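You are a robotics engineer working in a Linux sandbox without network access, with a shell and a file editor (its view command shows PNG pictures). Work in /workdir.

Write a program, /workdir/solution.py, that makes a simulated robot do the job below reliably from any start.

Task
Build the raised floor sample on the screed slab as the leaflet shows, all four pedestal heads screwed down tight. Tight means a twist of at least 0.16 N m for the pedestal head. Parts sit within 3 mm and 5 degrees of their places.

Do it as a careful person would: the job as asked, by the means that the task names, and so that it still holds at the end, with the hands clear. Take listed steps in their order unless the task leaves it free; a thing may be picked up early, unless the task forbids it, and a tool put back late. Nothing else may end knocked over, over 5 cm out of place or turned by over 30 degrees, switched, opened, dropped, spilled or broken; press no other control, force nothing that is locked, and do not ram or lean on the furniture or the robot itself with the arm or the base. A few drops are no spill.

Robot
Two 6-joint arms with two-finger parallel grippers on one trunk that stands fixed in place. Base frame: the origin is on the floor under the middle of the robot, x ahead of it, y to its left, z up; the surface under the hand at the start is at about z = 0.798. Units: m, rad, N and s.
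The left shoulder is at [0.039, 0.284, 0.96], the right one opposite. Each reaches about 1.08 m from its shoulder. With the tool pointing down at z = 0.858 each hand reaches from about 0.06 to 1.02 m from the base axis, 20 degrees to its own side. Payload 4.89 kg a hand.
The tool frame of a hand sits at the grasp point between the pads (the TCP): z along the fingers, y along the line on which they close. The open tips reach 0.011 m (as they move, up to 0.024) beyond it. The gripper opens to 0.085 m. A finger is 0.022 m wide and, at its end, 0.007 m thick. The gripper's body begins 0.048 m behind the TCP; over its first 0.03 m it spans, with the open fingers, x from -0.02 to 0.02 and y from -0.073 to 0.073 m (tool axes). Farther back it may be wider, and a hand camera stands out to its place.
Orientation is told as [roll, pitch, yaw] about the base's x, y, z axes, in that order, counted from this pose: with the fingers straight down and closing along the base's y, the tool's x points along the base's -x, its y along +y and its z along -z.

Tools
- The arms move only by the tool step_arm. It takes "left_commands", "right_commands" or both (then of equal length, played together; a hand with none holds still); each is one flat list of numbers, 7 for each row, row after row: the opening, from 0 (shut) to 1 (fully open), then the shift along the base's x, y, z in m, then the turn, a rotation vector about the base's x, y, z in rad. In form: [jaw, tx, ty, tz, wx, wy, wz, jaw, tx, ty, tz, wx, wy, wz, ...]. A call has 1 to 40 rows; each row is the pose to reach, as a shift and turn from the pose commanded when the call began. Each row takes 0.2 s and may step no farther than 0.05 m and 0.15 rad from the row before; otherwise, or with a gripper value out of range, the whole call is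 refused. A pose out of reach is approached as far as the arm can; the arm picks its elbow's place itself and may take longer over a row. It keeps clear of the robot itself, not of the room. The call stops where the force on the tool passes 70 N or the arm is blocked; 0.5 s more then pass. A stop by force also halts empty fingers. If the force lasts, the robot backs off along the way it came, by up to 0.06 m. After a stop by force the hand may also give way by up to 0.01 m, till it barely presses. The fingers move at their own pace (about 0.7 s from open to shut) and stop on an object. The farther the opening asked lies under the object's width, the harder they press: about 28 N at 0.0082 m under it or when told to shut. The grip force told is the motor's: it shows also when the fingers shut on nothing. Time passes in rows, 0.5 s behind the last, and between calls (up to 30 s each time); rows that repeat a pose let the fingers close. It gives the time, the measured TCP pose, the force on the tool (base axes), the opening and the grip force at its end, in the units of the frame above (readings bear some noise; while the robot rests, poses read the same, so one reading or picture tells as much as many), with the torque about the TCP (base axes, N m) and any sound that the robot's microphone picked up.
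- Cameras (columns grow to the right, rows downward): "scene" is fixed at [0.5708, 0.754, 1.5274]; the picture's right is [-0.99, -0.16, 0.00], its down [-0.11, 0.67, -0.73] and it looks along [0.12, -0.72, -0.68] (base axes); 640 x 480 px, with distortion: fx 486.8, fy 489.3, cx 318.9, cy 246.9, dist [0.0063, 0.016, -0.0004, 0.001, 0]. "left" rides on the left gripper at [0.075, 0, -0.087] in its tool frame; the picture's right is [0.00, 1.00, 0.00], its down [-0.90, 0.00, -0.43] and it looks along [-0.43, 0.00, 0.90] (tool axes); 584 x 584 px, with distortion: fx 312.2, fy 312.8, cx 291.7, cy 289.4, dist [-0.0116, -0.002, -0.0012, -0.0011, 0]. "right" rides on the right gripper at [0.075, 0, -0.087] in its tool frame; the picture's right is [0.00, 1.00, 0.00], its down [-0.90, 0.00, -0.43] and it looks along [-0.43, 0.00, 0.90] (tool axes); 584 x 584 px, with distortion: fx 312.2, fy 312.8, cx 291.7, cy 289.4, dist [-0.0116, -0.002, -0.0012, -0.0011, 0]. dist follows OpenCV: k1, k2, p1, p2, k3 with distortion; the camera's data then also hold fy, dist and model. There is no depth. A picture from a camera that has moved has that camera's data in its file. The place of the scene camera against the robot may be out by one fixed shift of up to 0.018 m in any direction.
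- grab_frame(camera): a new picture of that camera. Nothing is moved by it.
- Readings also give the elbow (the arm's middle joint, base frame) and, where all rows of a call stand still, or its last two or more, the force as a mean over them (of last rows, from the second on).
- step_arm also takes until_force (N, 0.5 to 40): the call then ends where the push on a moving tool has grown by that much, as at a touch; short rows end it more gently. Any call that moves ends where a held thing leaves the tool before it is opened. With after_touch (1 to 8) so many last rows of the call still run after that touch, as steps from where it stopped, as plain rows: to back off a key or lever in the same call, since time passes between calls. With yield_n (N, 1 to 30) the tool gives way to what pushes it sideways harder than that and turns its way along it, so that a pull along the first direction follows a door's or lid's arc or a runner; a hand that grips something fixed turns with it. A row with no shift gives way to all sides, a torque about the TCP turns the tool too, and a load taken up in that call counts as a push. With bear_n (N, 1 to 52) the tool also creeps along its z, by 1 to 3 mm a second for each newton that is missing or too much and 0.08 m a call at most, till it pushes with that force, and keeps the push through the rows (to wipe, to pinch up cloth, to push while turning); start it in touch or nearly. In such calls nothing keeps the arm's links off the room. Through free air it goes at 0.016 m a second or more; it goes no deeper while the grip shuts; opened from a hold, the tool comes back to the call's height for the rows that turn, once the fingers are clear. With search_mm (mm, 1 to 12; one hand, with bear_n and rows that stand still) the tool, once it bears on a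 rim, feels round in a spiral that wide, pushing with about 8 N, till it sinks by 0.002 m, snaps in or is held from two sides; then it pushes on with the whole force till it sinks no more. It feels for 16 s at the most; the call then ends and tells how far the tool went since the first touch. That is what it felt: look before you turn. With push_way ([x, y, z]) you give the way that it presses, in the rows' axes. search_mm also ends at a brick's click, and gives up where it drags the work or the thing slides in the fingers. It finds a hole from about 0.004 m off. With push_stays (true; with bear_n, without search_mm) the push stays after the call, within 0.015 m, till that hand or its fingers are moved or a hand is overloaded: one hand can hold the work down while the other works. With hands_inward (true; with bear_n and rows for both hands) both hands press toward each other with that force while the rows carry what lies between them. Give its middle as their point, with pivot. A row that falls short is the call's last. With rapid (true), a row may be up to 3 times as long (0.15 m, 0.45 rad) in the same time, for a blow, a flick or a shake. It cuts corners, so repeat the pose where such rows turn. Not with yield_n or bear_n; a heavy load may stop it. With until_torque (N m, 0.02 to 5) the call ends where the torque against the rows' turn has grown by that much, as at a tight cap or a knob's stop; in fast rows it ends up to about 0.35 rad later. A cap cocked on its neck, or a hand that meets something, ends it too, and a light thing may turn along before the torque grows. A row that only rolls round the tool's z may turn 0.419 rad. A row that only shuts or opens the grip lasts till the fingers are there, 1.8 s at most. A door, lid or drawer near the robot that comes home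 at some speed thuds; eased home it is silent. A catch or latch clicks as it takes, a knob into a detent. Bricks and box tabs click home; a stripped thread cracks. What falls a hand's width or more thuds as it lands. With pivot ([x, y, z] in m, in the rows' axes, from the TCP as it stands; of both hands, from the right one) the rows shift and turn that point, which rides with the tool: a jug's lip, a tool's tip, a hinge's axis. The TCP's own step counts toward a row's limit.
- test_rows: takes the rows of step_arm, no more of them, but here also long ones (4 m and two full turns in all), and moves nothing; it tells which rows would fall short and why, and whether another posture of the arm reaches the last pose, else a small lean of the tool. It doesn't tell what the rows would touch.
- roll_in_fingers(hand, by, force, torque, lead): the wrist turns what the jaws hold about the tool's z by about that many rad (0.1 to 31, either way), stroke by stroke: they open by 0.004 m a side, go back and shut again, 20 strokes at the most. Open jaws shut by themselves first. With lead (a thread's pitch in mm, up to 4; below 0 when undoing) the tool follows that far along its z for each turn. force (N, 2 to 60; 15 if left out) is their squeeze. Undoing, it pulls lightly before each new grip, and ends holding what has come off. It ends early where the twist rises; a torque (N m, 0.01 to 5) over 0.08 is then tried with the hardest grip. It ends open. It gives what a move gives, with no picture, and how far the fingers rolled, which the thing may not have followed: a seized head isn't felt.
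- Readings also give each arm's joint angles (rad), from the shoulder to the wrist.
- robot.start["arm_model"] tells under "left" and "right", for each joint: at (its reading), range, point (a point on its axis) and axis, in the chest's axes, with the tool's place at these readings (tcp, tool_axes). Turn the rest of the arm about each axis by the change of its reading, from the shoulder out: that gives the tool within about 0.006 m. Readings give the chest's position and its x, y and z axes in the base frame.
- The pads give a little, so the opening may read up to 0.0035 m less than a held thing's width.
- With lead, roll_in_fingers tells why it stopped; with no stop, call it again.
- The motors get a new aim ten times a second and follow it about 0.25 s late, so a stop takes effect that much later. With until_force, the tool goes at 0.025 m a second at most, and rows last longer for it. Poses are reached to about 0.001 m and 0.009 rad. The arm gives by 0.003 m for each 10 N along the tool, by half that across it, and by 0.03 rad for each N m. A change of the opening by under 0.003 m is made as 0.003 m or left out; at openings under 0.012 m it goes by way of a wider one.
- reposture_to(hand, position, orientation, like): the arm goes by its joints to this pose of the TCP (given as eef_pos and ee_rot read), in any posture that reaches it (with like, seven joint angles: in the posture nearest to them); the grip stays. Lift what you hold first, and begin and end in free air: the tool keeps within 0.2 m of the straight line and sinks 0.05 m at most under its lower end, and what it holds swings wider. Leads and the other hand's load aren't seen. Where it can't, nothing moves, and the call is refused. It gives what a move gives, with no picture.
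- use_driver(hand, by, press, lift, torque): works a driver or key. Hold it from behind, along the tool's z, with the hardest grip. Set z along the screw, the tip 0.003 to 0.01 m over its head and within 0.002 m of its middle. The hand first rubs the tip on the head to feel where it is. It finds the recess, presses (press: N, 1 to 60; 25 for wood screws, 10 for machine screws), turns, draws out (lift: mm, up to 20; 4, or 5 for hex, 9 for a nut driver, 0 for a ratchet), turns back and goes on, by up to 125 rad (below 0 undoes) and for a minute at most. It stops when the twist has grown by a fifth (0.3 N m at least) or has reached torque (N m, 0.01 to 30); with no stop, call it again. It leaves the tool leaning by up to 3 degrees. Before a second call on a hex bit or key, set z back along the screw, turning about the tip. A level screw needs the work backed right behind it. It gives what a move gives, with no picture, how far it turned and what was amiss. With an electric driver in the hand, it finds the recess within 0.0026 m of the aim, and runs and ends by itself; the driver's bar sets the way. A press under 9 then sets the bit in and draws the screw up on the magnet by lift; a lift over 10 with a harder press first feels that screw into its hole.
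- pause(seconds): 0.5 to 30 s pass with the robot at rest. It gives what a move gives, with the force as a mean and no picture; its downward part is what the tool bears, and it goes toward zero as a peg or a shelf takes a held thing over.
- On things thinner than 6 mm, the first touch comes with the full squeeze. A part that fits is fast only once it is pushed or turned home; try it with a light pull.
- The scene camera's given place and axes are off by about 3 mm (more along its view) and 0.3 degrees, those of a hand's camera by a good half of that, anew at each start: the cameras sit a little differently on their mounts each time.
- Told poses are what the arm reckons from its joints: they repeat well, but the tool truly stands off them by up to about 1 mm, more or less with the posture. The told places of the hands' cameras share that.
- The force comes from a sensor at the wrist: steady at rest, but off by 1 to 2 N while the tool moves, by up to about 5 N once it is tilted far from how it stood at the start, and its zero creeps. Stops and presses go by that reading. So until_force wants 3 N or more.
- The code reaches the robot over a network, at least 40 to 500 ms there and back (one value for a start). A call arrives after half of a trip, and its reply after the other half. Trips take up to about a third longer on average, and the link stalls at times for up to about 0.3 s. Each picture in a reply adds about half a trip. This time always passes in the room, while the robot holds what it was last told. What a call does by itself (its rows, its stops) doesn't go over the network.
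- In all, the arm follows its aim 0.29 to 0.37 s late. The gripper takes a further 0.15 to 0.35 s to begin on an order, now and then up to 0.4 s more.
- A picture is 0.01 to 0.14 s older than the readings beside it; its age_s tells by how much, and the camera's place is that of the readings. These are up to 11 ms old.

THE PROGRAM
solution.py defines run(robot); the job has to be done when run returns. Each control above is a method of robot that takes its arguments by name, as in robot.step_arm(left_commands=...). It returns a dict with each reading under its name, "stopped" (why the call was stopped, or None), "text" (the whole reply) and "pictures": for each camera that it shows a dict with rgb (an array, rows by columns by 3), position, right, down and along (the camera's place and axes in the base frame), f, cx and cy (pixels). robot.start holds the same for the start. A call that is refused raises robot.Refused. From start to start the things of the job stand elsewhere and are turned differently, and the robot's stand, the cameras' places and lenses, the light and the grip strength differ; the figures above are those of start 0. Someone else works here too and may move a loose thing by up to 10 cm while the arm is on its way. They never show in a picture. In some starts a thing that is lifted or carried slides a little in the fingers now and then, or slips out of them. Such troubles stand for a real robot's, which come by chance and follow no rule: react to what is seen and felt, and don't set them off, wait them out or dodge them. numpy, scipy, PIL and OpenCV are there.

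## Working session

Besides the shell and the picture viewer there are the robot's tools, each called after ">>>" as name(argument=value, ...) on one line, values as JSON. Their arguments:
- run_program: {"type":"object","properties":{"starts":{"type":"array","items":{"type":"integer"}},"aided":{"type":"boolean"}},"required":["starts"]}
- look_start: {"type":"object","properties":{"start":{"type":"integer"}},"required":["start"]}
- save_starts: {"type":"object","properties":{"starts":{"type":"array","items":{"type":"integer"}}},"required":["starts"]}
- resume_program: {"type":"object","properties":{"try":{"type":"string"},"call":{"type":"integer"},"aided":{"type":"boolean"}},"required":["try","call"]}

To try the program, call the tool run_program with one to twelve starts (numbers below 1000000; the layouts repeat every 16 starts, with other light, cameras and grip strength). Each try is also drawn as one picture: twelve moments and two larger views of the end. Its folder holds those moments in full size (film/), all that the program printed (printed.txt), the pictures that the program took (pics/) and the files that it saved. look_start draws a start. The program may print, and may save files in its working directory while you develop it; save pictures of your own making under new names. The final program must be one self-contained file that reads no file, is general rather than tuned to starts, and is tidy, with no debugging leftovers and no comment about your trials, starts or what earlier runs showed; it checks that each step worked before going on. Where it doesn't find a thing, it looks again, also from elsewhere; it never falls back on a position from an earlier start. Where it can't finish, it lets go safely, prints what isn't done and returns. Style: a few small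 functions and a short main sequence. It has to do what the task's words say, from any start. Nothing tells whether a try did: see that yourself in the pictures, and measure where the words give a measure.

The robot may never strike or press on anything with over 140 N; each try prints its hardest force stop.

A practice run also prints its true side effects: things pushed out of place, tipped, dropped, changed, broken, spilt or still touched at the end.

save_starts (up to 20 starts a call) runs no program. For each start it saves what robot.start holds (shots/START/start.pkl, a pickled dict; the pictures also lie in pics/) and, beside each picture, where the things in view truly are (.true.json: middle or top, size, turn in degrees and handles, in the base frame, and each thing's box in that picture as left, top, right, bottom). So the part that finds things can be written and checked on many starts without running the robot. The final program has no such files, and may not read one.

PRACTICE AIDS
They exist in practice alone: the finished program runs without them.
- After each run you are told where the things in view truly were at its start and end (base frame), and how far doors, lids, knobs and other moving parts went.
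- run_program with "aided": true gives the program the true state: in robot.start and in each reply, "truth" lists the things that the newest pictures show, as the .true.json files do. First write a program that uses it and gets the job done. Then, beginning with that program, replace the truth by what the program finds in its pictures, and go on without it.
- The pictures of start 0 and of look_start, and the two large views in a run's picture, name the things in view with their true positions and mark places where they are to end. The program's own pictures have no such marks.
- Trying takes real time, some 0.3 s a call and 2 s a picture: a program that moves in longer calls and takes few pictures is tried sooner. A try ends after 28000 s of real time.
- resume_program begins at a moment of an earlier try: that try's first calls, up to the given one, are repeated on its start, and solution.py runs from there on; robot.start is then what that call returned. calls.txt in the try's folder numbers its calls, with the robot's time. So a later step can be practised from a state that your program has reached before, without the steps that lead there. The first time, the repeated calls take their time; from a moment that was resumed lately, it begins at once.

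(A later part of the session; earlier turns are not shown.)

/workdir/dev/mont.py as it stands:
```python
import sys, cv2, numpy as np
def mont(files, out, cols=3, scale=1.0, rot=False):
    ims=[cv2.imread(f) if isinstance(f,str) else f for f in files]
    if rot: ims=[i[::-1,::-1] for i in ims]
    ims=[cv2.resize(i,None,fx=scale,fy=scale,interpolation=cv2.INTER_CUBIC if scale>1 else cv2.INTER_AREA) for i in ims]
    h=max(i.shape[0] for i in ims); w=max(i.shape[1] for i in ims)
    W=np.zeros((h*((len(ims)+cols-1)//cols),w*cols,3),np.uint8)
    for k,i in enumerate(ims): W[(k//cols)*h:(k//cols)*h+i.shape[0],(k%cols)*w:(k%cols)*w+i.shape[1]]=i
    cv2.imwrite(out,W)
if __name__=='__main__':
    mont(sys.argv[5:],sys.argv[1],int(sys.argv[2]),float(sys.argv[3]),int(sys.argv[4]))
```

```bash
cd /workdir; cat src/40_site.py; ls src; cat dev/trace.py; cat dev/build.sh
```

```text
# ---------------------------------------------------------------- the job

class Site:
    """The robot, and what it knows of the things on the table."""

    def __init__(self, robot):
        self.arms = [Arm(robot, side) for side in ("left", "right")]
        self.robot, self.arm = robot, self.arms[0]
        self.work, self.fixed = None, []    # the slab with all that is built on it; the mat and the surrounds
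        self.loose, self.held = [], None
        self.hold = np.eye(4)               # the tool's pose in the frame of the held part
        self.lost = []                      # where parts were that are no longer there
        self.left_over = Counter(kind for kind, _ in STEPS)

    @property
    def things(self):
        return [self.work] * bool(self.work) + self.fixed + self.loose

    # moving

    def go(self, arm, goal):
        """Takes an arm to a pose, over everything on the table; the other arm gets out of the way first."""
        for other in self.arms:
            if other is not arm and goal is not arm.home and apart(other.pose, other.home) > 0.02:
                self.go(other, other.home)
        self.arm, relief = arm, Relief(self.things)
        floor = TABLE_Z + (0.055 if self.work else 0.16)
        load = place(inv(self.hold), self.held.shape.skin) if self.held else np.zeros((0, 3))

        def clear(T):
            points = np.vstack([arm.body(T, max(arm.width, arm.jaw)), place(T, load)])
            return (points[:, 2] > np.maximum(relief.height(points, -1), floor) + 0.008).all()

        arm.travel(goal, clear)
        self.check_grip()
        if apart(arm.pose, goal) > 0.01:
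            arm.misses.append(goal)
            raise Snag(f"the {arm.side} arm didn't get there")

    def rise(self):
        self.arm.play(self.arm.arc(self.arm.pose, self.arm.hover(self.arm.pose), 0.5))

    def check_grip(self):
        part = self.held
        if part and self.arm.width < PARTS[part.kind].width - 0.008:
            self.held = None
            self.lost.append(np.r_[self.arm.pose[:2, 3], TABLE_Z])
            self.rise()
            raise Snag(f"the {part.kind} has slipped out")

    def let_go(self):
        arm, kind = self.arm, self.held.kind
        self.loose.append(Thing(kind, arm.pose @ inv(self.hold)))
        self.held = None
        arm.grip(min(max(arm.width, PARTS[kind].width) + 0.008, OPEN))
        self.rise()

    # looking

    def survey(self, round_=0):
        """Looks over the whole table with both hands, and lists what lies there."""
        views = []
        for arm in self.arms:
            arm.jaw = OPEN
            for x, y in ((0.48, 0.14), (0.48, 0.42), (0.68, 0.42), (0.88, 0.42), (0.88, 0.14), (0.68, 0.14)):
                target = np.array([x - 0.05 * (round_ % 3), (y - 0.09 * (round_ % 2)) * np.sign(arm.base[1]), TABLE_Z])
                self.go(arm, arm.viewpoint(target, 0.35, 0.7 * (round_ % 3) - heading(target - arm.base)))
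                views.append(arm.snap())
        if not self.work or fit(self.work, views, trust=LEVEL) < 0.3:
            self.find_slab(views)
        self.loose, self.lost = [], []
        for kind in PARTS:
            self.loose += find(kind, views, self.things)[:self.left_over[kind]] if self.left_over[kind] else []

    def find_slab(self, views):
        slabs = find("slab", views, [])
        if not slabs:
            raise Snag("the slab isn't to be seen")
        pose = slabs[0].pose
        pose = shift(*pose[:2, 3], TABLE_Z + MAT_THICKNESS) @ turn(heading(pose[:3, 0]) * Z)
        if self.work:
            self.work.pose = pose
            return
        slab, close = Thing("slab", pose), []
        for arm in self.arms[::-1]:
            for yaw, lean in ((0, 0.6), (0, 0), (1.6, 0), (2.7, 0), (-1.6, 0.1)):
                self.go(arm, arm.viewpoint(slab.middle, CLOSE, yaw, lean))
                close.append(arm.snap())
        calibrate(slab, views + close, self.arms)
        mat = Thing("mat", slab.pose @ shift(0.04, 0, 0))
        fit(mat, views, [slab], (16, 10, 6, 4, 2), LEVEL)
        self.work, self.fixed = slab, [mat, Thing("ground", mat.pose), Thing("surrounds", mat.pose)]

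    def look(self, arm, pose):
        """Takes a picture from a pose, and lets what it shows replace what was known of the parts in view."""
        self.go(arm, pose)
        view = arm.snap()
        for part in self.loose:
            part.sharp = None
        for kind in +self.left_over:
            old = [p for p in self.loose if p.kind == kind and view.shows(p, self.things)]
            self.loose = [p for p in self.loose if p not in old]
            new = find(kind, [view], self.things, old)
            for part in new:
                part.sharp = arm if norm(part.middle - view.eye) < CLOSE and view.shows(part, self.things) else None
            self.lost += [p.middle for p in old if not any(map(p.overlaps, new))]
            nearest_new = lambda p: min((norm(p.middle - n.middle) for n in new), default=0)
            unseen = sorted((p for p in self.loose if p.kind == kind), key=nearest_new, reverse=True)
            known = sorted(new + unseen, key=lambda p: -(p.merit if p in new else PARTS[kind].least + 0.15))
            self.loose = [p for p in self.loose if p.kind != kind] + known[:self.left_over[kind]]

    def look_down(self, spot, distance, yaw=0.0):
        arm = min(self.arms, key=lambda a: norm(a.base - spot) - 0.15 * (a is self.arm))
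        arm.jaw = OPEN
        self.look(arm, arm.viewpoint(spot, distance, yaw))

    def look_for_lost(self):
        """Looks from higher up, and then all over the table, for parts that have gone missing."""
        spots, missing = self.lost[-2:], lambda: len(self.loose) < self.left_over.total()
        for yaw, spot in product((0, 1.6), spots):
            if missing():
                self.look_down(spot, 0.3, yaw)
        if spots and missing():
            self.survey()
        self.lost = []

    def measure_work(self, views, others):
        work = self.work.moved(np.eye(4))
        if fit(work, views, self.loose + others, (6, 4, 3, 2, 2), LEVEL) < 0.2:
            return False
        self.work = work
        return True

    def measure_held(self):
        """Makes sure that the part is still in the fingers, and sees how it sits there."""
        self.check_grip()
        arm, part = self.arm, self.held
        view = arm.snap()
        part.pose = arm.pose @ inv(self.hold)
        find_held(part, view, [self.work])
        self.hold = inv(part.pose) @ arm.pose
        return view

    def misfit(self, part, seat):
        """How far the part's holes are beside, and over, where they belong."""
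        holes = np.outer(PARTS[part.kind].holes, X)
        found = place(inv(self.work.pose @ seat) @ part.pose, holes)
        beside = min(norm((found - h)[:, :2], axis=1).max() for h in (holes, -holes))
        return beside if angle(part.axis, Z) < 0.15 else np.inf, found[:, 2].max()

    def inspect(self, kind, seat, enough):
        """How high over its seat a part stands on the pins there; None if the pictures show none.

        Unless that is low enough at first sight, it is looked at from other sides as well."""
        views, height = [], None
        for yaw, lean in ((None, 0), (0, 0.5), (1.6, 0.1)):
            pose = self.work.pose @ seat
            if yaw is not None:
                self.go(self.arm, self.arm.viewpoint(pose[:3, 3], 0.22, yaw, lean))
            views.append(self.arm.snap())
            self.measure_work(views, [Thing(kind, pose)])
            part = find_seated(kind, self.work.pose @ seat, views, [self.work])
            height = self.misfit(part, seat)[1] if part and self.misfit(part, seat)[0] < 0.0025 else None
            if height is not None and height < enough:
                break
        if height is not None:
            self.loose = [p for p in self.loose if p.kind != kind or self.misfit(p, seat)[0] > 0.01]
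        return height

    # handling

    def choose(self, kind, seat):
        """The grip to take next: what lies on the work comes first, and a neighbour last."""
        mine = [p for p in self.loose if p.kind == kind]
        on_work = [p for p in self.loose if np.abs(place(inv(self.work.pose), p.middle)[:2]).max() < 0.11]
        neighbours = sorted((p for p in self.loose if p.kind != kind and mine),
                            key=lambda p: min(p.distance(m.middle)[0] for m in mine))
        for parts in [[p] for p in on_work] + [mine] + [[p] for p in neighbours[:3]]:
            goal = self.work.pose @ seat if parts and parts[0].kind == kind else None
            choice = best_grip(self.arms, parts, self.things, goal)
            if choice.part:
                return choice
        return None

    def fetch(self, kind, seat):
        """Finds the next part, looks at it from close by and picks it up."""
        for round_ in range(1, 10):
            self.look_for_lost()
            choice = self.choose(kind, seat)
            if not choice:
                self.survey(round_)
                continue
            arm, part, hover = choice.arm, choice.part, choice.arm.hover(choice.tool)
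            if part.sharp is arm and (1 < round_ and apart(arm.pose, hover) < 0.03 or 3 < round_):
                self.grasp(choice)
                self.loose.remove(part)
                self.held, self.hold = part, choice.hold
                self.rise()
                self.measure_held()
                return
            arm.jaw = choice.opening
            self.look(arm, hover if round_ < 4 or round_ % 2 else arm.viewpoint(part.middle, 0.2, 0.8 * round_ - 4))
        raise Snag(f"no {kind} can be found and gripped")

    def grasp(self, choice):
        arm, tool, part = choice.arm, choice.tool, choice.part
        arm.jaw, part.sharp = choice.opening, None
        self.go(arm, arm.hover(tool))
        arm.feel(above(tool, 0.015), tool)
        if norm((arm.pose - tool)[:3, 3]) > 0.004:
            arm.misses.append(tool)
            self.rise()
            raise Snag(f"the fingers met something over the {part.kind}")
        arm.grip(0)
        if not -0.007 < arm.width - PARTS[part.kind].width < 0.004:
            arm.grip(choice.opening)
            self.rise()
            self.loose = [p for p in self.loose if p is not part]
            self.lost.append(part.middle)
            raise Snag(f"the fingers missed the {part.kind}")

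    def set_aside(self):
        """Puts the held part down on free table."""
        arm, kind, relief = self.arm, self.held.kind, Relief(self.things)
        for _ in range(3):
            rest, hold = rest_pose(arm, kind, self.hold, relief.rests(kind, 4), relief), self.hold
            if not rest.arm:
                raise Snag(f"there is no room to put the {kind} down")
            self.go(arm, arm.hover(rest.tool))
            self.measure_held()
            if apart(hold, self.hold) < 0.008:
                break
        tool = rest.tool @ inv(hold) @ self.hold
        arm.feel(shift(0.012 * Z) @ tool, shift(-0.008 * Z) @ tool)
        self.check_grip()
        self.let_go()

    def set_on(self, seat):
        """Sets the held part on its pins and lets it go; tells whether it could go on as it is held."""
        arm, part, spec = self.arm, self.held, PARTS[self.held.kind]
        for _ in range(7):
            choice = seat_pose(arm, part.kind, self.hold, self.work.pose @ seat, Relief(self.things))
            if choice.cost > DETOUR:
                return False
            over = shift((spec.pin + 0.008) * Z) @ choice.tool
            if apart(arm.pose, over) > 0.012:
                self.go(arm, over)
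                if not self.measure_work([self.measure_held()], [part]):
                    return False
                continue
            arm.feel(over, shift(-0.001 * Z) @ choice.tool)
            for least, search in ((0.002, {}), (max(spec.slack - 0.001, 0.004), {"search_mm": 4})):
                if (arm.pose - choice.tool)[2, 3] > least:
                    arm.press(6, **search)
            self.measure_work([self.measure_held()], [part])
            beside, height = self.misfit(part, seat)
            if beside < 0.0025 and height < max(spec.slack, 0.003):
                self.let_go()
                return True
            self.rise()
        return False

    def bring(self, kind, seat):
        """Brings a part to a seat, putting it or what is in its way aside first where that is needed."""
        for _ in range(8):
            if not self.held:
                self.fetch(kind, seat)
            if self.held.kind == kind and self.set_on(seat):
                return
            self.set_aside()
        raise Snag(f"no {kind} can be brought to its seat")

    def approach(self, kind, seat, holds_, width, **limits):
        """Takes the better placed hand over a part on the work; gives the grip as seen from there."""
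        tools, relief = self.work.pose @ seat @ holds_, Relief(self.things)
        grips = [best_pose(arm, tools, relief, width, 0.015, (0.016,), **limits) for arm in self.arms]
        grip = min(grips, key=lambda g: g.cost + 0.4 * (g.arm is not self.arm))
        if not grip.arm:
            raise Snag(f"no arm reaches the {kind}")
        grip.arm.jaw, tool = grip.opening, inv(self.work.pose) @ grip.tool
        self.go(grip.arm, grip.arm.hover(grip.tool))
        part = Thing(kind, self.work.pose @ seat)
        self.measure_work([grip.arm.snap()], [part])
        return grip._replace(tool=self.work.pose @ tool, part=part)

    def tighten(self, seat):
        """Grips the head that stands there from above, and screws it down."""
        upright = next(hold for _, hold in holds("head") if hold[2, 2] < -0.999)
        self.grasp(self.approach("head", seat, spins("head") @ upright, PARTS["head"].width, most_roll=1.2))
        arm = self.arm
        arm.press(6)
        for _ in range(4):
            end = arm.call(self.robot.roll_in_fingers, hand=arm.side, by=31, torque=TIGHT, lead=THREAD_PITCH)["stopped"]
            if end:
                break
        arm.jaw = arm.width
        self.rise()
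        if "torque" not in str(end):
            raise Snag("the head doesn't come tight")

    def push_home(self, kind, seat, height):
        """Presses a part that hangs on its pins down, with a finger tip on each side of each pin."""
        top = SHAPES[kind].halves[0, 2] * 2 + height + tip_reach(0.014)
        for x in PARTS[kind].holes:
            leans = [spin @ turn(lean * Y) @ DOWN for spin in spins(kind) for lean in (0, -0.25, 0.25)]
            grip = self.approach(kind, seat, shift(x, 0, top) @ np.array(leans), -0.002)
            self.arm.feel(shift(0.008 * Z) @ grip.tool, shift(-height * Z) @ grip.tool)
            self.arm.press(15)
            self.rise()

    def install(self, kind, seat):
        """Does one step of the leaflet; after a snag it goes on from how things then stand."""
        thread, driven = THREAD_LENGTH * (kind == "head"), False
        for attempt in range(14):
            try:
                enough = 0.004 if driven else 0.0025 + thread
                height = self.inspect(kind, seat, enough) if attempt and not self.held else None
                if height is None:
                    if attempt and not self.lost and not self.held:
                        self.lost.append(place(self.work.pose, seat[:3, 3]))
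                    driven = False
                    self.bring(kind, shift(thread * Z) @ seat)
                elif height < enough and (driven or not thread):
                    self.work.shape = self.work.shape.joined(SHAPES[kind], seat)
                    self.left_over[kind] -= 1
                    return
                elif thread:
                    self.tighten(shift(np.clip(height, 0, thread) * Z) @ seat)
                    driven = True
                else:
                    self.push_home(kind, seat, height)
                    driven = True
            except Snag as snag:
                print("Trying again, since", snag)
        raise Snag(f"the {kind} won't go on")

    def stand_back(self):
        """Puts down what is still held, and takes the hands clear."""
        for step in [self.set_aside] * bool(self.held) + [lambda: self.go(self.arm, self.arm.home)]:
            try:
                step()
            except Snag as snag:
                print("In standing back,", snag)


def run(robot):
    site = Site(robot)
    try:
        site.survey()
        for kind, seat in STEPS:
            site.install(kind, seat)
        print("The floor sample is built.")
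    except Snag as snag:
        print(f"Stopped, since {snag}. Not fitted: {dict(+site.left_over)}")
    site.stand_back()
00_head.py
10_geometry.py
15_shapes.py
20_vision.py
25_find.py
30_arm.py
35_plan.py
40_site.py


# ======== development tracing (not part of the final program)
import time as _time, traceback as _tb, pickle as _pk
_G = {'n': 0, 'truth': [], 'clock': 0}
_NAME = {'slab': 'slab', 'head': 'head', 'pad': 'pad', 'batten': 'batten', 'board': 'floorboard'}
_tf = open('truths.pkl', 'wb')
_log = open('log.txt', 'w')
def _say(*a):
    print(f"[{_G['n']} t{_G['clock']:.0f}]", *a, file=_log, flush=True)
def _r(v, k=1000): return np.round(np.array(v) * k, 1).tolist()
def _err(t):
    T = [x for x in _G['truth'] if _NAME[t.kind] in x['name']]
    if not T: return ''
    x = min(T, key=lambda x: norm(t.middle - x['centre']))
    m = t.middle if t.kind != 'slab' else place(t.pose, .025 * Z)
    return f" err {_r(m - x['centre'])} tilt {np.degrees(angle(t.axis, Z)):.0f}/{x['tilt']}"
class _Robot:
    def __init__(s, r): s.r, s.start, s.Refused = r, r.start, r.Refused
    def __getattr__(s, name):
        def call(**kw):
            out = getattr(s.r, name)(**kw); _G['n'] += 1; _G['clock'] = out.get('clock', _G['clock'])
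            if name == 'grab_frame':
                _pk.dump((_G['n'], out.get('truth')), _tf); _tf.flush()
                _G['truth'] = out.get('truth', []); _say('  snap', kw['camera'], _r(out['pictures'][kw['camera']]['position']))
            else:
                side = kw.get('hand') or ('left' if 'left_commands' in kw else 'right')
                opts = {k: v for k, v in kw.items() if 'commands' not in k}
                extra = [l[:150] for l in out['text'].split('\n') if not l.startswith(('left_', 'right_', 'chest', 'clock', 'truth', 'stopped')) and 'joints allow' not in l]
                if opts or out['stopped'] or extra:
                    _say('  ', name, side, opts, _r(out[side + '_eef_pos']), 'F', out[side + '_contact_force'], 'w', out[side + '_gripper_width'], str(out['stopped'])[:90], extra)
            return out
        return call
def _wrap(cls, name, after):
    f = getattr(cls, name) if cls else globals()[name]
    def g(*a, **k):
        t0 = _time.process_time()
        try: out = f(*a, **k)
        except Snag as e:
            if not getattr(e, 'said', 0): _say('SNAG in', name, e); e.said = 1
            raise
        m = after(out, *a)
        if m: _say(name, m, f'({_time.process_time() - t0:.1f}s)')
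        return out
    if cls: setattr(cls, name, g)
    else: globals()[name] = g
_D = lambda T: f"lean {np.degrees(angle(T[:3, 2], -Z)):.0f} slant {T[2, 1]:.2f}"
_wrap(Site, 'survey', lambda o, s, *a: f"slab {_r(s.work.pose[:3, 3])} {dict(Counter(p.kind for p in s.loose))}")
_wrap(Site, 'look', lambda o, s, *a: f"{dict(Counter(p.kind for p in s.loose))} lost {len(s.lost)} sharp {[p.kind + f' {p.merit:.2f}' for p in s.loose if p.sharp]}")
_wrap(Site, 'choose', lambda c, s, *a: f"{c.part.kind} {c.arm.side} cost {c.cost:.1f} at {_r(c.part.middle)} tilt {np.degrees(angle(c.part.axis, Z)):.0f} {_D(c.tool)} open {c.opening:.3f} hold {_r(c.hold[:3, 3])} {_err(c.part) if c.part.sharp else ''}" if c else 'NONE')
_wrap(Site, 'grasp', lambda o, s, c: f"w {c.arm.width} off {_r((c.arm.pose - c.tool)[:3, 3])}")
_wrap(None, 'find_held', lambda m, p, v, o: f"{m:.2f} in tool {_r(place(inv(v.hand.pose), p.middle))} axis {np.round(v.hand.pose[:3, :3].T @ p.axis, 2)} w {v.arm.width}{_err(p)}")
_wrap(Site, 'measure_work', lambda o, s, v, ot: f"{o} {support(s.work, v, s.loose + ot):.2f} {_r(s.work.pose[:3, 3])} yaw {np.degrees(heading(s.work.pose[:3, 0])):.2f}{_err(s.work)}")
_wrap(Site, 'misfit', lambda o, s, p, seat: f"{p.kind} {_r(o)}" if p is s.held else '')
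_wrap(None, 'find_seated', lambda o, k, *a: f"{o.merit:.2f}{_err(o)}" if o else 'NOTHING')
_wrap(Site, 'inspect', lambda o, *a: f"height {o and round(o * 1000, 1)}")
_wrap(Site, 'set_on', lambda o, s, *a: 'done' if o else 'NOT AS HELD')
_wrap(Site, 'set_aside', lambda o, s: 'done')
_wrap(Site, 'push_home', lambda o, s, *a: 'done')
_wrap(Site, 'tighten', lambda o, s, *a: 'done')
_wrap(Site, 'go', lambda o, s, a, g: f"{a.side} off {apart(a.pose, g) * 1000:.1f} spare {a.spare(g):.3f}" if apart(a.pose, g) > .003 else '')
def _next(s):
    n = len(STEPS) - s.left_over.total()
    if n == len(STEPS): return ''
    k, seat = STEPS[n]; m = []
    for h in (0, .005, .01):
        t = Thing(k, shift(h * Z) @ s.work.pose @ seat); tl = .001 if k in ('head', 'pad') else .05
        m.append(fit(t, [_G['view']], [s.work], trust=(.0002, .0002, .005, tl, tl, tl)))
    return f'empty next seat {k} {max(m):.2f}'
_wrap(Arm, 'snap', lambda o, a: _G.update(view=o))
_wrap(Site, 'install', lambda o, s, k, seat: f"======== {k} {dict(s.left_over)} {_next(s)}")
_run = run
def run(robot):
    try: _run(_Robot(robot))
    except Exception:
        _say(_tb.format_exc()); raise
    finally: _say('END cpu', round(_time.process_time()))
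cd /workdir; cat src/*.py > solution.py; if [ "$1" != final ]; then cat dev/trace.py >> solution.py; fi; python -m py_compile solution.py && wc -l solution.py; python -m pyflakes solution.py 2>/dev/null
```

```bash
cd /workdir; for s in 41 42 49 44; do echo == $s; ls -la runs/010_start$s; cat runs/010_start$s/printed.txt | tail -5; tail -4 runs/010_start$s/log.txt | cut -c1-220; done
```

```text
== 41
total 1552
drwxr-xr-x  4 agent agent    4096 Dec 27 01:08 .
drwxr-xr-x 43 agent agent    4096 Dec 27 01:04 ..
-rw-r--r--  1 agent agent     938 Jan  1  1970 calls.txt
drwxr-xr-x  2 agent agent    4096 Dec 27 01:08 film
-rw-r--r--  1 agent agent 1449145 Jan  1  1970 film.png
-rw-r--r--  1 agent agent     930 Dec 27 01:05 log.txt
drwxr-xr-x  2 agent agent    4096 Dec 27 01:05 pics
-rw-r--r--  1 agent agent       0 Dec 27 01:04 printed.txt
-rw-r--r--  1 agent agent   67481 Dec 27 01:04 solution.py
-rw-r--r--  1 agent agent   44000 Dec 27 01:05 truths.pkl
[40 t63]   snap left [551.4, 173.4, 1017.8]
[42 t65]   snap left [672.4, 111.6, 1081.5]
[44 t69]   snap left [689.1, 65.4, 1082.0]
[46 t71]   snap left [726.2, 70.6, 1081.2]
== 42
total 1484
drwxr-xr-x  4 agent agent    4096 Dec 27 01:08 .
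drwxr-xr-x 43 agent agent    4096 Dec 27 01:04 ..
-rw-r--r--  1 agent agent     919 Jan  1  1970 calls.txt
drwxr-xr-x  2 agent agent    4096 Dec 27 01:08 film
-rw-r--r--  1 agent agent 1377723 Jan  1  1970 film.png
-rw-r--r--  1 agent agent     929 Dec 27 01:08 log.txt
drwxr-xr-x  2 agent agent    4096 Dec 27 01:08 pics
-rw-r--r--  1 agent agent       0 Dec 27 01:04 printed.txt
-rw-r--r--  1 agent agent   67481 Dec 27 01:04 solution.py
-rw-r--r--  1 agent agent   43620 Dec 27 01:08 truths.pkl
[40 t64]   snap left [559.1, 93.3, 1018.5]
[42 t67]   snap left [671.8, 18.1, 1081.3]
[44 t72]   snap left [683.1, -30.8, 1080.4]
[46 t76]   snap left [720.1, -30.6, 1081.4]
== 49
total 1412
drwxr-xr-x  4 agent agent    4096 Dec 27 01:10 .
drwxr-xr-x 43 agent agent    4096 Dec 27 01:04 ..
-rw-r--r--  1 agent agent     781 Jan  1  1970 calls.txt
drwxr-xr-x  2 agent agent    4096 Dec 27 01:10 film
-rw-r--r--  1 agent agent 1303092 Jan  1  1970 film.png
-rw-r--r--  1 agent agent     799 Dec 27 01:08 log.txt
drwxr-xr-x  2 agent agent    4096 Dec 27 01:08 pics
-rw-r--r--  1 agent agent       0 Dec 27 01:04 printed.txt
-rw-r--r--  1 agent agent   67481 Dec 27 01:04 solution.py
-rw-r--r--  1 agent agent   37301 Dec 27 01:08 truths.pkl
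[32 t64]   snap right [771.7, 20.9, 1081.2]
[34 t68]   snap right [785.6, 54.4, 1082.1]
[37 t79]   snap right [711.9, 66.3, 1080.7]
[40 t92]   snap left [601.1, 129.6, 1017.9]
== 44
total 232
drwxr-xr-x  4 agent agent   4096 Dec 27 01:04 .
drwxr-xr-x 43 agent agent   4096 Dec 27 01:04 ..
drwxr-xr-x  2 agent agent  12288 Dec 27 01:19 .link
-rw-r--r--  1 agent agent  10597 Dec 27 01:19 log.txt
drwxr-xr-x  2 agent agent   4096 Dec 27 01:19 pics
-rw-r--r--  1 agent agent      0 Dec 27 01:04 printed.txt
-rw-r--r--  1 agent agent  67481 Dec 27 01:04 solution.py
-rw-r--r--  1 agent agent 123746 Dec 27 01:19 truths.pkl
[146 t615]   snap right [630.6, -419.5, 1147.6]
[148 t617]   snap right [813.1, -421.0, 1145.6]
[150 t621]   snap right [796.5, -150.6, 1140.9]
[152 t624]   snap right [630.4, -140.2, 1147.9]
```

```bash
cd /workdir; cat dev/load.py dev/lg.sh dev/sh.py dev/t7.py dev/ed.py; free -m; df -h /workdir | tail -1; du -sh runs
```

```text
import sys,glob,pickle,json,time,re
sys.path.insert(0,'/workdir/dev')
from mont import mont
for f in sorted(glob.glob('/workdir/src/*.py')): exec(compile(open(f).read(),f,'exec'))
class FakeArm:
    def __init__(s,side): s.side=side; s.mount=np.eye(4)
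def load(run):
    d=pickle.load(open(run+'/data.pkl','rb')); arms={s:FakeArm(s) for s in('left','right')}; vs=[]
    for x in d:
        a=arms[x['side']];a.pose=x['tool'];a.lens=inv(a.pose)@camera_pose(x['pic']);a.width=x['width'];v=View(x['pic'],a);v.tag=x['tag'];vs.append(v)
    n=int(run.split('start')[1]);tr=json.load(open(f'/workdir/shots/{n%16}/pics/000_scene.true.json'))['things']
    return vs,list(arms.values()),tr
def draw(v,things,scale=1,col=(0,255,0)):
    im=cv2.resize(np.clip(v.image,0,255).astype(np.uint8)[...,::-1],None,fx=scale,fy=scale,interpolation=cv2.INTER_CUBIC)
    for t in things:
        P=t.shape.points if t.kind=='hand' else v.outline(t,things)[0]
        if len(P):
            for p in v.project(place(t.pose,P)):
                if abs(p).max()<2000: cv2.circle(im,(int((p[0]+.5)*scale),int((p[1]+.5)*scale)),1,col if t.kind!='hand' else (255,255,0),-1)
    return im
RUNS=sorted(glob.glob('/workdir/runs/00[67]_*'),key=lambda r:int(r.split('start')[1])%16)

LENS=np.array([[0,-.9027,-.4302,.0752],[1,0,0,0],[0,-.4302,.9027,-.0866],[0,0,0,1.]])
class PicArm:
    def __init__(s,width): s.mount=np.eye(4); s.width=width; s.lens=LENS
def pic(f,width=0.06):
    j=json.load(open(f.replace('.png','.json'))); j['rgb']=cv2.imread(f)[...,::-1].copy(); return View(j,PicArm(width))
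def picfile(run,call):
    run='/workdir/runs/'+run
    calls=[int(l[1:].split()[0]) for l in open(run+'/log.txt') if '  snap' in l]
    files=[f for f in sorted(glob.glob(run+'/pics/*t.png'),key=lambda f:int(f.split('/')[-1].split('_')[0])) if '/000_' not in f]
    return files[calls.index(call)]
#!/bin/bash
# lg.sh RUN FROM TO [width]: the log between two calls
awk -F'[][ ]' -v a=$2 -v b=$3 '$2>=a && $2<=b' /workdir/runs/$1/log.txt | grep -v '  snap' | sed -e 's/ (0\.[0-9]s)//' -e "s/'//g" -e 's/the force on the tool changed by as much as was asked.*/touch/' -e 's/ None \[\]//' -e 's/    step_arm//' | cut -c1-${4:-190}
# sh.py RUN cols scale call...
exec(open('/workdir/dev/load.py').read())
fs=[picfile(sys.argv[1],int(c)) for c in sys.argv[4:]]; print([f.split('/')[-1] for f in fs])
mont(fs,'/workdir/my/m1.png',int(sys.argv[2]),float(sys.argv[3]),True)
exec(open('dev/load.py').read())
# offline run of the planner on the found worlds
import os
cv2.setNumThreads(1)
def world(k):
    f=f'my/world{k}.pkl'
    if not os.path.exists(f):
        run=RUNS[k];vs,arms,tr=load(run);sv=[v for v in vs if v.tag=='survey'];c=[t for t in tr if 'slab' in t['name']][0]['centre']
        slab=Thing('slab',shift(c[0],c[1],.807));calibrate(slab,vs,arms);M=slab.pose@shift(.04,0,0);things=[slab,Thing('surrounds',M),Thing('ground',M),Thing('mat',M)]
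        for kind in PARTS: things+=find(kind,sv,things)
        pickle.dump([(t.kind,t.pose) for t in things],open(f,'wb'))
    return [Thing(*x) for x in pickle.load(open(f,'rb'))]
D=lambda T:np.degrees(angle(T[:3,2],-Z)).round()
for k in map(int,sys.argv[1:]):
    things=world(k);work=things[0]
    class Rb: start=pickle.load(open(f'shots/{k}/start.pkl','rb'))
    arms=[Arm(Rb,s) for s in('left','right')]
    for a in arms: a.pose=a.home
    for kind,slot in STEPS:
        seat=work.pose@slot@shift(THREAD_LENGTH*(kind=='head')*Z)
        for att in range(3):
            t0=time.time();c=best_grip(arms,[t for t in things if t.kind==kind],things,seat)
            if c.part is None: print(k,kind,'NO GRIP');break
            things.remove(c.part);rel=Relief(things);hold=min((h for _,h in holds(kind)),key=lambda h:min(apart(T,c.tool) for T in squared(c.part)@spins(kind)@h))
            s=seat_pose(c.arm,kind,hold,seat,rel);line=f'{k} {kind} {c.arm.side} cost {c.cost:.1f} at {c.part.middle[:2].round(2)} tilt {np.degrees(angle(c.part.axis,Z)):.0f} lean {D(c.tool)} slant {c.tool[2,1]:.2f} open {c.opening:.3f} hold {hold[[0,2],3].round(3)} t={time.time()-t0:.1f}'
            if s.cost<DETOUR:
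                print(line,f'-> seat {s.cost:.1f} lean {D(s.tool)} {c.arm.posture(s.tool)[3:].round(1)}',flush=True);work.shape=work.shape.joined(SHAPES[kind],slot)
                if kind=='head':
                    h=[h for _,h in holds(kind) if h[2,2]<-.999][0];t=cheapest(best_pose(a,seat@spins(kind)@h,Relief([x for x in things if x is not work]),.044,.015,(.016,),most_roll=1.2) for a in arms)
                    if t.cost>.6: print('   tighten',t.cost)
                break
            r=rest_pose(c.arm,kind,hold,rel.rests(kind),rel);P=r.tool@inv(hold);things.append(Thing(kind,P));print(line,f'-> REST {r.cost:.1f} {P[:3,3].round(2)} tilt {np.degrees(angle(P[:3,2],Z)):.0f} lean {D(r.tool)}',flush=True)
def sub(f,a,b):
    f='/workdir/src/'+f; s=open(f).read(); assert s.count(a)==1,(f,a,s.count(a)); open(f,'w').write(s.replace(a,b))
def between(f,a,b,new):
    f='/workdir/src/'+f; s=open(f).read(); i=s.index(a); j=s.index(b,i) if b else len(s); open(f,'w').write(s[:i]+new+s[j:])
               total        used        free      shared  buff/cache   available
Mem:            3984         351        3619          13         240        3633
Swap:              0           0           0
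/dev/vda        252G  3.6G   78G   5% /
2.2G	runs
```

```bash
cd /workdir; dmesg 2>/dev/null | grep -i -E "oom|killed" | tail -5; cat /sys/fs/cgroup/memory.events 2>/dev/null; grep -n "========" runs/010_start37/log.txt | cut -c1-100; dev/lg.sh 010_start37 40 190 170 | grep -v "measure_work\|^.*t[0-9]*\] *left\|^.*t[0-9]*\] *right" | head -70
```

```text
75:[88 t319] install ======== head {'head': 3, 'pad': 4, 'batten': 2, 'board': 5} empty next seat he
121:[124 t484] install ======== head {'head': 2, 'pad': 4, 'batten': 2, 'board': 5} empty next seat 
168:[161 t717] install ======== head {'head': 1, 'pad': 4, 'batten': 2, 'board': 5} empty next seat 
[49 t81] survey slab [600.8, 50.0, 807.0] {batten: 2, board: 5, pad: 4, head: 4} (58.9s)
[49 t81] choose head left cost 5.8 at [746.1, -343.8, 818.5] tilt 91 lean 38 slant -0.00 open 0.060 hold [9.6, 0.0, 26.9]  (2.3s)
[51 t114] look {head: 4, pad: 4, batten: 2, board: 5} lost 0 sharp [head 0.65, pad 0.81]
[51 t114] choose head left cost 5.8 at [451.0, 19.5, 827.5] tilt 90 lean 52 slant -0.00 open 0.060 hold [-7.4, 0.0, 29.1]  (2.1s)
[53 t131] look {head: 4, pad: 4, batten: 2, board: 5} lost 0 sharp [head 0.57] (2.1s)
[53 t131] choose head left cost 5.2 at [450.9, 19.7, 827.4] tilt 90 lean 53 slant -0.00 open 0.060 hold [-7.4, 0.0, 29.1]  err [-1.1, -0.3, -1.6] tilt 90/90 (2.1s)
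[56 t158] grasp w 0.0441 off [-0.3, 0.1, 0.0]
[58 t159] find_held 0.46 in tool [-2.2, -0.3, 7.6] axis [-0.62 -0.01 -0.79] w 0.0441 err [-1.7, 0.2, -1.1] tilt 91/90
[58 t159] set_on NOT AS HELD
[59 t167] go left off 3.6 spare 0.386
[60 t167] find_held 0.62 in tool [-2.4, -0.3, 7.9] axis [-0.62 -0.01 -0.78] w 0.0441 err [-0.7, -0.7, -0.6] tilt 1/1
[63 t175] set_aside done
[63 t175] choose head right cost 1.0 at [361.1, -79.6, 824.7] tilt 0 lean 0 slant -0.00 open 0.060 hold [0.0, 0.0, 31.6]  (1.7s)
[66 t186] look {head: 4, pad: 4, batten: 2, board: 5} lost 0 sharp [head 0.58]
[66 t186] choose head right cost 0.1 at [360.8, -78.9, 823.8] tilt 0 lean 0 slant 0.01 open 0.060 hold [0.0, 0.0, 31.6]  err [-0.2, 0.1, -1.2] tilt 0/0 (1.5s)
[69 t197] grasp w 0.0435 off [0.0, 0.0, 0.1]
[71 t198] find_held 0.63 in tool [0.1, 0.2, 4.9] axis [ 0.  0. -1.] w 0.0435 err [-1.0, -0.5, -1.0] tilt 0/0
[73 t203] find_held 0.58 in tool [0.4, 0.2, 4.6] axis [ 0.  0. -1.] w 0.0435 err [-0.3, -0.6, -1.4] tilt 0/0
[75 t206] find_held 0.60 in tool [0.4, 0.2, 4.5] axis [ 0.01  0.   -1.  ] w 0.0435 err [-0.8, -0.5, -0.8] tilt 0/0
[75 t206] misfit head [0.4, -1.1]
[77 t210] set_on done
[78 t210] find_seated 0.54 err [-1.4, 0.0, -0.8] tilt 0/0
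[78 t210] inspect height 8.0
[83 t221] grasp w 0.0435 off [-0.5, 0.1, -0.1]
[85 t292]    roll_in_fingers right {hand: right, by: 31, torque: 0.25, lead: 3.0} [664.7, 124.7, 877.3] F [-0.2, 0.2, 0.0] w 0.0644 None [fingers rolled: 17.802, strokes:
[86 t317]    roll_in_fingers right {hand: right, by: 31, torque: 0.25, lead: 3.0} [664.8, 124.8, 877.1] F [-0.1, -0.2, 0.0] w 0.0644 the twist at the wrist rose to the to
[87 t319] tighten done
[88 t319] find_seated 0.61 err [-1.3, -0.3, 1.0] tilt 0/0
[88 t319] inspect height 0.9
[88 t319] install ======== head {head: 3, pad: 4, batten: 2, board: 5} empty next seat head 0.05 (14.4s)
[88 t319] choose head right cost 6.0 at [747.5, -345.0, 818.5] tilt 90 lean 30 slant 0.00 open 0.060 hold [10.5, 0.0, 25.5]  (1.6s)
[90 t327] look {head: 3, pad: 4, batten: 2, board: 5} lost 0 sharp [head 0.64, pad 0.85]
[90 t327] choose head right cost 5.1 at [746.7, -344.4, 818.5] tilt 90 lean 30 slant -0.00 open 0.060 hold [10.5, 0.0, 25.5]  err [-0.3, -1.4, -1.5] tilt 90/90 (2.0s)
[93 t343] grasp w 0.0435 off [0.1, 0.1, 0.5]
[95 t344] find_held 0.76 in tool [6.1, 0.2, 8.5] axis [ 0.86  0.   -0.5 ] w 0.0435 err [-1.0, -1.7, -0.6] tilt 90/90
[95 t344] set_on NOT AS HELD
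[97 t350] find_held 0.73 in tool [6.5, 0.3, 8.1] axis [ 0.86  0.   -0.5 ] w 0.0435 err [-1.2, -0.3, -2.1] tilt 0/1
[100 t358] set_aside done
[100 t358] choose head left cost 1.0 at [360.1, -79.4, 824.5] tilt 0 lean 0 slant 0.00 open 0.060 hold [0.0, 0.0, 31.6]  (1.4s)
[103 t369] look {head: 3, pad: 4, batten: 2, board: 5} lost 0 sharp [head 0.64]
[103 t369] choose head left cost 0.1 at [360.9, -79.8, 823.8] tilt 0 lean 0 slant 0.01 open 0.060 hold [0.0, 0.0, 31.6]  err [-0.1, 0.2, -1.2] tilt 0/0 (1.2s)
[106 t380] grasp w 0.0429 off [0.3, 0.0, 0.4]
[108 t381] find_held 0.60 in tool [0.3, -0.2, 5.0] axis [ 0.01  0.   -1.  ] w 0.0429 err [-0.1, -0.0, -0.9] tilt 1/0
[110 t385] find_held 0.61 in tool [0.6, -0.2, 4.7] axis [ 0.01  0.   -1.  ] w 0.0429 err [0.0, 0.0, -0.7] tilt 0/1
[112 t388] find_held 0.60 in tool [0.5, -0.2, 4.9] axis [ 0.02  0.   -1.  ] w 0.0429 err [-0.4, -0.3, -0.7] tilt 0/0
[112 t388] misfit head [0.4, -0.6]
[114 t392] set_on done
[115 t392] find_seated 0.53 err [-0.7, 0.1, 0.2] tilt 0/0
[115 t392] inspect height 9.2
[120 t402] grasp w 0.0429 off [0.1, 0.2, 0.1]
[122 t482]    roll_in_fingers left {hand: left, by: 31, torque: 0.25, lead: 3.0} [664.9, -25.1, 878.7] F [-0.2, -0.3, 0.3] w 0.0635 the twist at the wrist rose to the tor
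[123 t484] tighten done
[124 t484] find_seated 0.67 err [-0.8, -0.0, -0.2] tilt 0/0
[124 t484] inspect height -0.2
[124 t484] install ======== head {head: 2, pad: 4, batten: 2, board: 5} empty next seat head 0.00 (8.4s)
[124 t484] choose head left cost 5.8 at [762.3, -125.7, 827.7] tilt 89 lean 29 slant -0.00 open 0.060 hold [10.5, 0.0, 25.5]  (1.1s)
[126 t488] look {head: 2, pad: 4, batten: 2, board: 5} lost 0 sharp [head 0.54]
[126 t488] choose head left cost 5.1 at [761.4, -127.5, 827.5] tilt 90 lean 30 slant 0.00 open 0.060 hold [10.5, 0.0, 25.5]  err [0.4, -2.5, -1.5] tilt 90/90 (1.3s)
[129 t500] grasp w 0.0435 off [0.5, -0.1, 0.4]
[131 t502] find_held 0.72 in tool [6.1, -0.2, 8.3] axis [ 0.86 -0.01 -0.51] w 0.0435 err [0.1, -1.4, -0.6] tilt 89/90
[131 t502] set_on NOT AS HELD
[133 t508] find_held 0.74 in tool [6.3, -0.3, 8.1] axis [ 0.86 -0.01 -0.51] w 0.0435 err [-0.6, -0.3, -2.6] tilt 0/1
[136 t516] set_aside done
[136 t516] choose head right cost 1.0 at [360.8, -79.4, 823.7] tilt 0 lean 0 slant -0.00 open 0.060 hold [0.0, 0.0, 31.6]  (1.0s)
[139 t530] look {head: 2, pad: 4, batten: 2, board: 5} lost 0 sharp [head 0.57]
[139 t530] choose head right cost 0.1 at [360.0, -80.2, 823.8] tilt 1 lean 1 slant 0.01 open 0.060 hold [0.0, 0.0, 31.6]  err [-1.0, -0.2, -1.2] tilt 1/0
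[142 t540] grasp w 0.0441 off [0.5, -0.2, -0.5]
[144 t542] find_held 0.56 in tool [0.5, 0.2, 4.4] axis [ 0.    0.01 -1.  ] w 0.0441 err [-0.9, 0.1, -0.6] tilt 0/0
[146 t546] find_held 0.38 in tool [0.7, 0.2, 4.1] axis [ 0.    0.01 -1.  ] w 0.0441 err [-0.5, 0.0, -1.3] tilt 0/0
[148 t550] find_held 0.46 in tool [0.8, 0.2, 4.0] axis [ 0.    0.01 -1.  ] w 0.0441 err [-1.0, -0.1, -0.8] tilt 0/0
```

```bash
cd /workdir; dev/lg.sh 010_start44 40 190 170 | grep -v "measure_work\|^.*t[0-9]*\] *left\|^.*t[0-9]*\] *right" | tail -22; echo; dev/lg.sh 010_start40 40 260 170 | grep -v "measure_work\|^.*t[0-9]*\] *left\|^.*t[0-9]*\] *right" | grep -A28 "head: 1,"
```

```text
[99 t406] set_on done
[100 t406] find_seated 0.50 err [-1.7, 0.9, 0.6] tilt 0/0
[100 t406] inspect height 9.2
[105 t418] grasp w 0.0424 off [0.0, -0.4, -0.3]
[107 t490]    roll_in_fingers right {hand: right, by: 31, torque: 0.25, lead: 3.0} [714.5, 25.2, 878.3] F [0.2, 0.4, 0.3] w 0.0632 None [fingers rolled: 17.977, strokes: 
[108 t515]    roll_in_fingers right {hand: right, by: 31, torque: 0.25, lead: 3.0} [714.6, 25.1, 878.3] F [-0.1, 0.4, 0.0] w 0.0632 the twist at the wrist rose to the tor
[109 t516] tighten done
[110 t516] find_seated 0.53 err [-1.1, 1.1, -0.4] tilt 0/0
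[110 t516] inspect height -0.6
[110 t516] install ======== head {head: 2, pad: 4, batten: 2, board: 5} empty next seat head -0.14 (7.6s)
[110 t516] choose head right cost 5.7 at [513.6, -178.4, 828.4] tilt 89 lean 44 slant 0.00 open 0.060 hold [8.5, 0.0, 28.0] 
[112 t522] look {head: 1, pad: 4, batten: 2, board: 5} lost 1 sharp [pad 0.90]
[114 t526] look {head: 2, pad: 4, batten: 2, board: 5} lost 1 sharp [] (3.4s)
[114 t526] choose head right cost 9.6 at [694.4, -3.2, 854.4] tilt 126 lean 19 slant -0.21 open 0.060 hold [-11.2, 0.0, 14.9] 
[116 t533] look {head: 1, pad: 4, batten: 2, board: 5} lost 1 sharp [batten 0.73, batten 0.69] (3.0s)
[118 t540] look {head: 2, pad: 4, batten: 2, board: 5} lost 2 sharp [] (3.0s)
[118 t540] choose head right cost 0.8 at [587.5, 151.0, 870.7] tilt 4 lean 4 slant 0.02 open 0.060 hold [0.0, 0.0, 31.6] 
[120 t551] look {head: 2, pad: 4, batten: 2, board: 5} lost 1 sharp [] (1.7s)
[120 t551] choose head right cost 9.1 at [691.7, 157.5, 855.2] tilt 121 lean 8 slant -0.00 open 0.060 hold [-11.2, 0.0, 14.9] 
[122 t558] look {head: 1, pad: 4, batten: 2, board: 5} lost 1 sharp [] (2.2s)
[125 t572] look {pad: 4, batten: 2, board: 5} lost 2 sharp [] (2.4s)
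[127 t578] look {head: 1, pad: 4, batten: 2, board: 5} lost 2 sharp [] (2.1s)

[75 t289] look {head: 1, pad: 4, batten: 2, board: 5} lost 2 sharp []
[77 t292] look {head: 3, pad: 4, batten: 2, board: 5} lost 2 sharp [] (1.3s)
[77 t292] choose head left cost 6.6 at [748.9, 146.4, 826.0] tilt 90 lean 33 slant -0.26 open 0.060 hold [10.5, 0.0, 25.5]  (1.4s)
[79 t298] look {head: 2, pad: 4, batten: 2, board: 5} lost 1 sharp [head 0.57]
[81 t302] look {head: 3, pad: 4, batten: 2, board: 5} lost 1 sharp [] (1.1s)
[81 t302] choose head left cost 6.6 at [748.8, 146.5, 826.0] tilt 90 lean 33 slant -0.26 open 0.060 hold [10.5, 0.0, 25.5]  (1.5s)
[83 t307] look {head: 2, pad: 4, batten: 2, board: 5} lost 1 sharp [head 0.64]
[85 t310] look {head: 3, pad: 4, batten: 2, board: 5} lost 1 sharp [] (1.4s)
[85 t310] choose head left cost 6.6 at [748.8, 146.6, 826.0] tilt 90 lean 33 slant -0.26 open 0.060 hold [10.5, 0.0, 25.5]  (1.6s)
[87 t317] look {head: 3, pad: 4, batten: 2, board: 5} lost 0 sharp [head 0.51, head 0.51] (1.7s)
[87 t317] choose head left cost 6.0 at [748.6, 146.6, 826.0] tilt 90 lean 33 slant -0.26 open 0.060 hold [10.5, 0.0, 25.5]  err [-0.4, -1.4, -3.0] tilt 90/90 (1.7s)
[90 t337] grasp w 0.0431 off [-0.3, 0.3, 1.6]
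[92 t338] find_held 0.60 in tool [4.6, -0.6, 9.2] axis [ 0.87 -0.   -0.5 ] w 0.0431 err [0.3, -1.8, -0.7] tilt 90/90
[92 t338] set_on NOT AS HELD
[94 t345] find_held 0.63 in tool [5.3, -0.6, 8.4] axis [ 0.86 -0.   -0.5 ] w 0.0431 err [-0.0, -1.1, -0.2] tilt 1/0
[97 t353] set_aside done
[97 t353] choose head right cost 1.1 at [360.6, -1.1, 825.5] tilt 0 lean 0 slant 0.00 open 0.060 hold [0.0, 0.0, 31.6]  (1.3s)
[100 t363] look {head: 3, pad: 4, batten: 2, board: 5} lost 0 sharp [head 0.65]
[100 t363] choose head right cost 0.2 at [360.3, 0.7, 822.3] tilt 0 lean 0 slant 0.00 open 0.060 hold [0.0, 0.0, 31.6]  err [-0.7, -0.3, -2.7] tilt 0/0 (1.3s)
[103 t375] grasp w 0.0425 off [-0.4, -0.5, 0.7]
[105 t377] find_held 0.60 in tool [-1.0, 0.1, 6.7] axis [ 0.01  0.   -1.  ] w 0.0425 err [-0.4, 0.6, -3.4] tilt 0/0
[107 t381] find_held 0.54 in tool [-1.1, 0.1, 6.8] axis [ 0.01  0.   -1.  ] w 0.0425 err [-0.0, -0.2, -3.4] tilt 0/1
[109 t384] find_held 0.60 in tool [-1.2, 0.1, 7.0] axis [ 0.01  0.01 -1.  ] w 0.0425 err [0.8, 0.9, -3.4] tilt 0/0
[109 t384] misfit head [0.4, -1.1]
[111 t388] set_on done
[112 t388] find_seated 0.56 err [0.3, -0.1, -3.7] tilt 0/0
[112 t388] inspect height 7.8
[117 t399] grasp w 0.0425 off [-0.0, -0.2, -0.1]
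[119 t471]    roll_in_fingers right {hand: right, by: 31, torque: 0.25, lead: 3.0} [664.2, 74.7, 876.5] F [0.3, 0.3, 0.4] w 0.062 None [fingers rolled: 18.151, strokes: 7
--
[171 t763] install ======== head {head: 1, pad: 4, batten: 2, board: 5} empty next seat head -0.04 (39.4s)
[171 t763] choose batten left cost 6.1 at [600.8, -7.1, 823.8] tilt 0 lean 0 slant -0.00 open 0.042 hold [0.0, 0.0, 28.0]  (4.7s)
[173 t776] look {head: 1, pad: 4, batten: 2, board: 5} lost 0 sharp [batten 0.77] (2.6s)
[173 t776] choose batten left cost 5.7 at [601.4, -7.6, 823.9] tilt 0 lean 0 slant 0.00 open 0.035 hold [0.0, 0.0, 28.0]  err [-0.6, -1.6, -2.1] tilt 0/0 (3.8s)
[176 t794] grasp w 0.026 off [0.4, 0.2, -0.1]
[178 t795] find_held 0.78 in tool [0.3, -0.4, 8.6] axis [ 0.  0. -1.] w 0.026 err [-0.6, -2.0, -1.8] tilt 0/0
[180 t801] find_held 0.85 in tool [0.3, -0.5, 8.7] axis [ 0.  0. -1.] w 0.026 err [-1.8, 0.0, -2.1] tilt 0/0
[183 t809] set_aside done
[183 t809] choose pad left cost 4.9 at [803.5, -37.7, 810.8] tilt 0 lean 0 slant 0.00 open 0.054 hold [0.0, 0.0, 24.4]  (1.1s)
[185 t814] look {head: 1, pad: 4, batten: 2, board: 5} lost 0 sharp [pad 0.89] (1.3s)
[185 t814] choose pad left cost 4.3 at [803.8, -37.9, 810.8] tilt 0 lean 0 slant -0.00 open 0.054 hold [0.0, 0.0, 24.4]  err [-1.2, -1.9, -2.2] tilt 0/0 (1.3s)
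[188 t828] grasp w 0.0341 off [0.2, 0.2, 1.4]
[190 t830] find_held 0.83 in tool [-0.4, -0.5, 19.8] axis [ 0.  0. -1.] w 0.0341 err [-1.3, -1.6, -2.6] tilt 0/0
[192 t833] find_held 0.84 in tool [-0.2, -0.5, 19.5] axis [ 0.  0. -1.] w 0.0335 err [-1.1, -1.1, -1.8] tilt 0/0
[195 t841] set_aside done
[195 t841] choose batten right cost 4.9 at [622.6, -60.9, 823.9] tilt 0 lean 0 slant 0.00 open 0.042 hold [0.0, 0.0, 28.0]  (2.3s)
[198 t855] look {head: 1, pad: 4, batten: 2, board: 5} lost 0 sharp [pad 0.82, batten 0.73] (2.7s)
[198 t855] choose batten right cost 4.0 at [623.7, -61.1, 823.7] tilt 0 lean 0 slant 0.01 open 0.042 hold [0.0, 0.0, 28.0]  err [-0.3, -0.1, -2.3] tilt 0/0 (2.2s)
[201 t868] grasp w 0.026 off [0.0, -0.3, 0.1]
[203 t870] find_held 0.80 in tool [-0.3, 0.0, 9.9] axis [ 0.01  0.01 -1.  ] w 0.026 err [-0.3, -0.4, -3.2] tilt 1/0
[205 t872] find_held 0.81 in tool [-0.3, 0.0, 10.0] axis [ 0.01  0.01 -1.  ] w 0.026 err [-0.1, 0.2, -3.2] tilt 0/1
[208 t880] set_aside done
[208 t880] choose batten right cost 4.6 at [620.6, -39.5, 823.5] tilt 0 lean 0 slant 0.00 open 0.042 hold [0.0, 0.0, 28.0]  (2.3s)
[210 t884] look {head: 1, pad: 4, batten: 2, board: 5} lost 0 sharp [pad 0.82, batten 0.75] (2.4s)
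[210 t884] choose batten right cost 4.0 at [620.1, -39.5, 823.7] tilt 0 lean 0 slant 0.01 open 0.042 hold [0.0, 0.0, 28.0]  err [0.1, 0.5, -2.3] tilt 0/0 (2.1s)
[213 t897] grasp w 0.026 off [-0.2, 0.0, 0.3]
[215 t898] find_held 0.82 in tool [-0.7, 0.0, 9.8] axis [ 0.01  0.01 -1.  ] w 0.026 err [-0.6, 0.1, -3.7] tilt 0/0
[217 t900] find_held 0.82 in tool [-0.7, 0.0, 9.8] axis [ 0.01  0.01 -1.  ] w 0.026 err [-0.5, 0.1, -3.8] tilt 0/0
[220 t908] set_aside done
[220 t908] choose batten right cost 4.6 at [620.1, -39.9, 823.4] tilt 0 lean 0 slant 0.01 open 0.042 hold [0.0, 0.0, 28.0]  (2.3s)
[222 t913] look {head: 1, pad: 4, batten: 2, board: 5} lost 0 sharp [pad 0.82, batten 0.74] (2.6s)
[222 t913] choose batten right cost 4.0 at [619.6, -39.8, 823.7] tilt 0 lean 0 slant 0.00 open 0.042 hold [0.0, 0.0, 28.0]  err [-0.4, 0.2, -2.3] tilt 0/0 (2.2s)
[225 t927] grasp w 0.026 off [0.1, 0.3, 0.2]
[228 t930] find_seated NOTHING
[230 t934] find_seated NOTHING
[232 t938] find_seated NOTHING
[232 t938] inspect height None
[234 t943] look {head: 1, pad: 4, batten: 2, board: 5} lost 1 sharp [] (3.6s)
[234 t943] choose batten left cost 4.9 at [620.2, -32.9, 823.8] tilt 1 lean 1 slant 0.01 open 0.042 hold [0.0, 0.0, 28.0]  (2.2s)
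[237 t961] look {head: 1, pad: 4, batten: 2, board: 5} lost 0 sharp [pad 0.83, batten 0.76] (2.7s)
[237 t961] choose batten left cost 4.0 at [619.3, -34.1, 823.9] tilt 0 lean 0 slant 0.01 open 0.042 hold [0.0, 0.0, 28.0]  err [-0.7, -1.1, -2.1] tilt 0/0 (2.3s)
[240 t978] grasp w 0.026 off [0.4, -0.0, 0.0]
[242 t979] find_held 0.83 in tool [-0.0, -0.5, 8.6] axis [ 0.01  0.   -1.  ] w 0.026 err [-0.6, -1.7, -2.5] tilt 0/0
[244 t981] find_held 0.84 in tool [-0.0, -0.6, 8.6] axis [ 0.01  0.01 -1.  ] w 0.026 err [-1.2, -2.1, -1.8] tilt 0/0
[247 t990] set_aside done
[247 t990] choose batten left cost 4.6 at [620.3, -39.9, 824.2] tilt 0 lean 0 slant 0.00 open 0.042 hold [0.0, 0.0, 28.0]  (2.2s)
[249 t994] look {head: 1, pad: 4, batten: 2, board: 5} lost 0 sharp [pad 0.82, batten 0.76] (2.9s)
[249 t994] choose batten left cost 4.0 at [620.3, -39.5, 823.9] tilt 0 lean 0 slant 0.01 open 0.042 hold [0.0, 0.0, 28.0]  err [-0.7, -1.5, -2.1] tilt 0/0 (2.2s)
[252 t1012] grasp w 0.026 off [-0.1, 0.2, -0.7]
[254 t1013] find_held 0.82 in tool [-0.1, -0.5, 8.1] axis [ 0.    0.01 -1.  ] w 0.026 err [-0.3, -1.2, -2.5] tilt 0/0
[256 t1016] find_held 0.83 in tool [-0.1, -0.5, 8.1] axis [ 0.    0.01 -1.  ] w 0.026 err [-0.3, -1.9, -2.1] tilt 1/0
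[259 t1024] set_aside done
[259 t1024] choose batten left cost 4.6 at [620.8, -39.9, 824.2] tilt 0 lean 0 slant 0.00 open 0.042 hold [0.0, 0.0, 28.0]  (2.1s)
```

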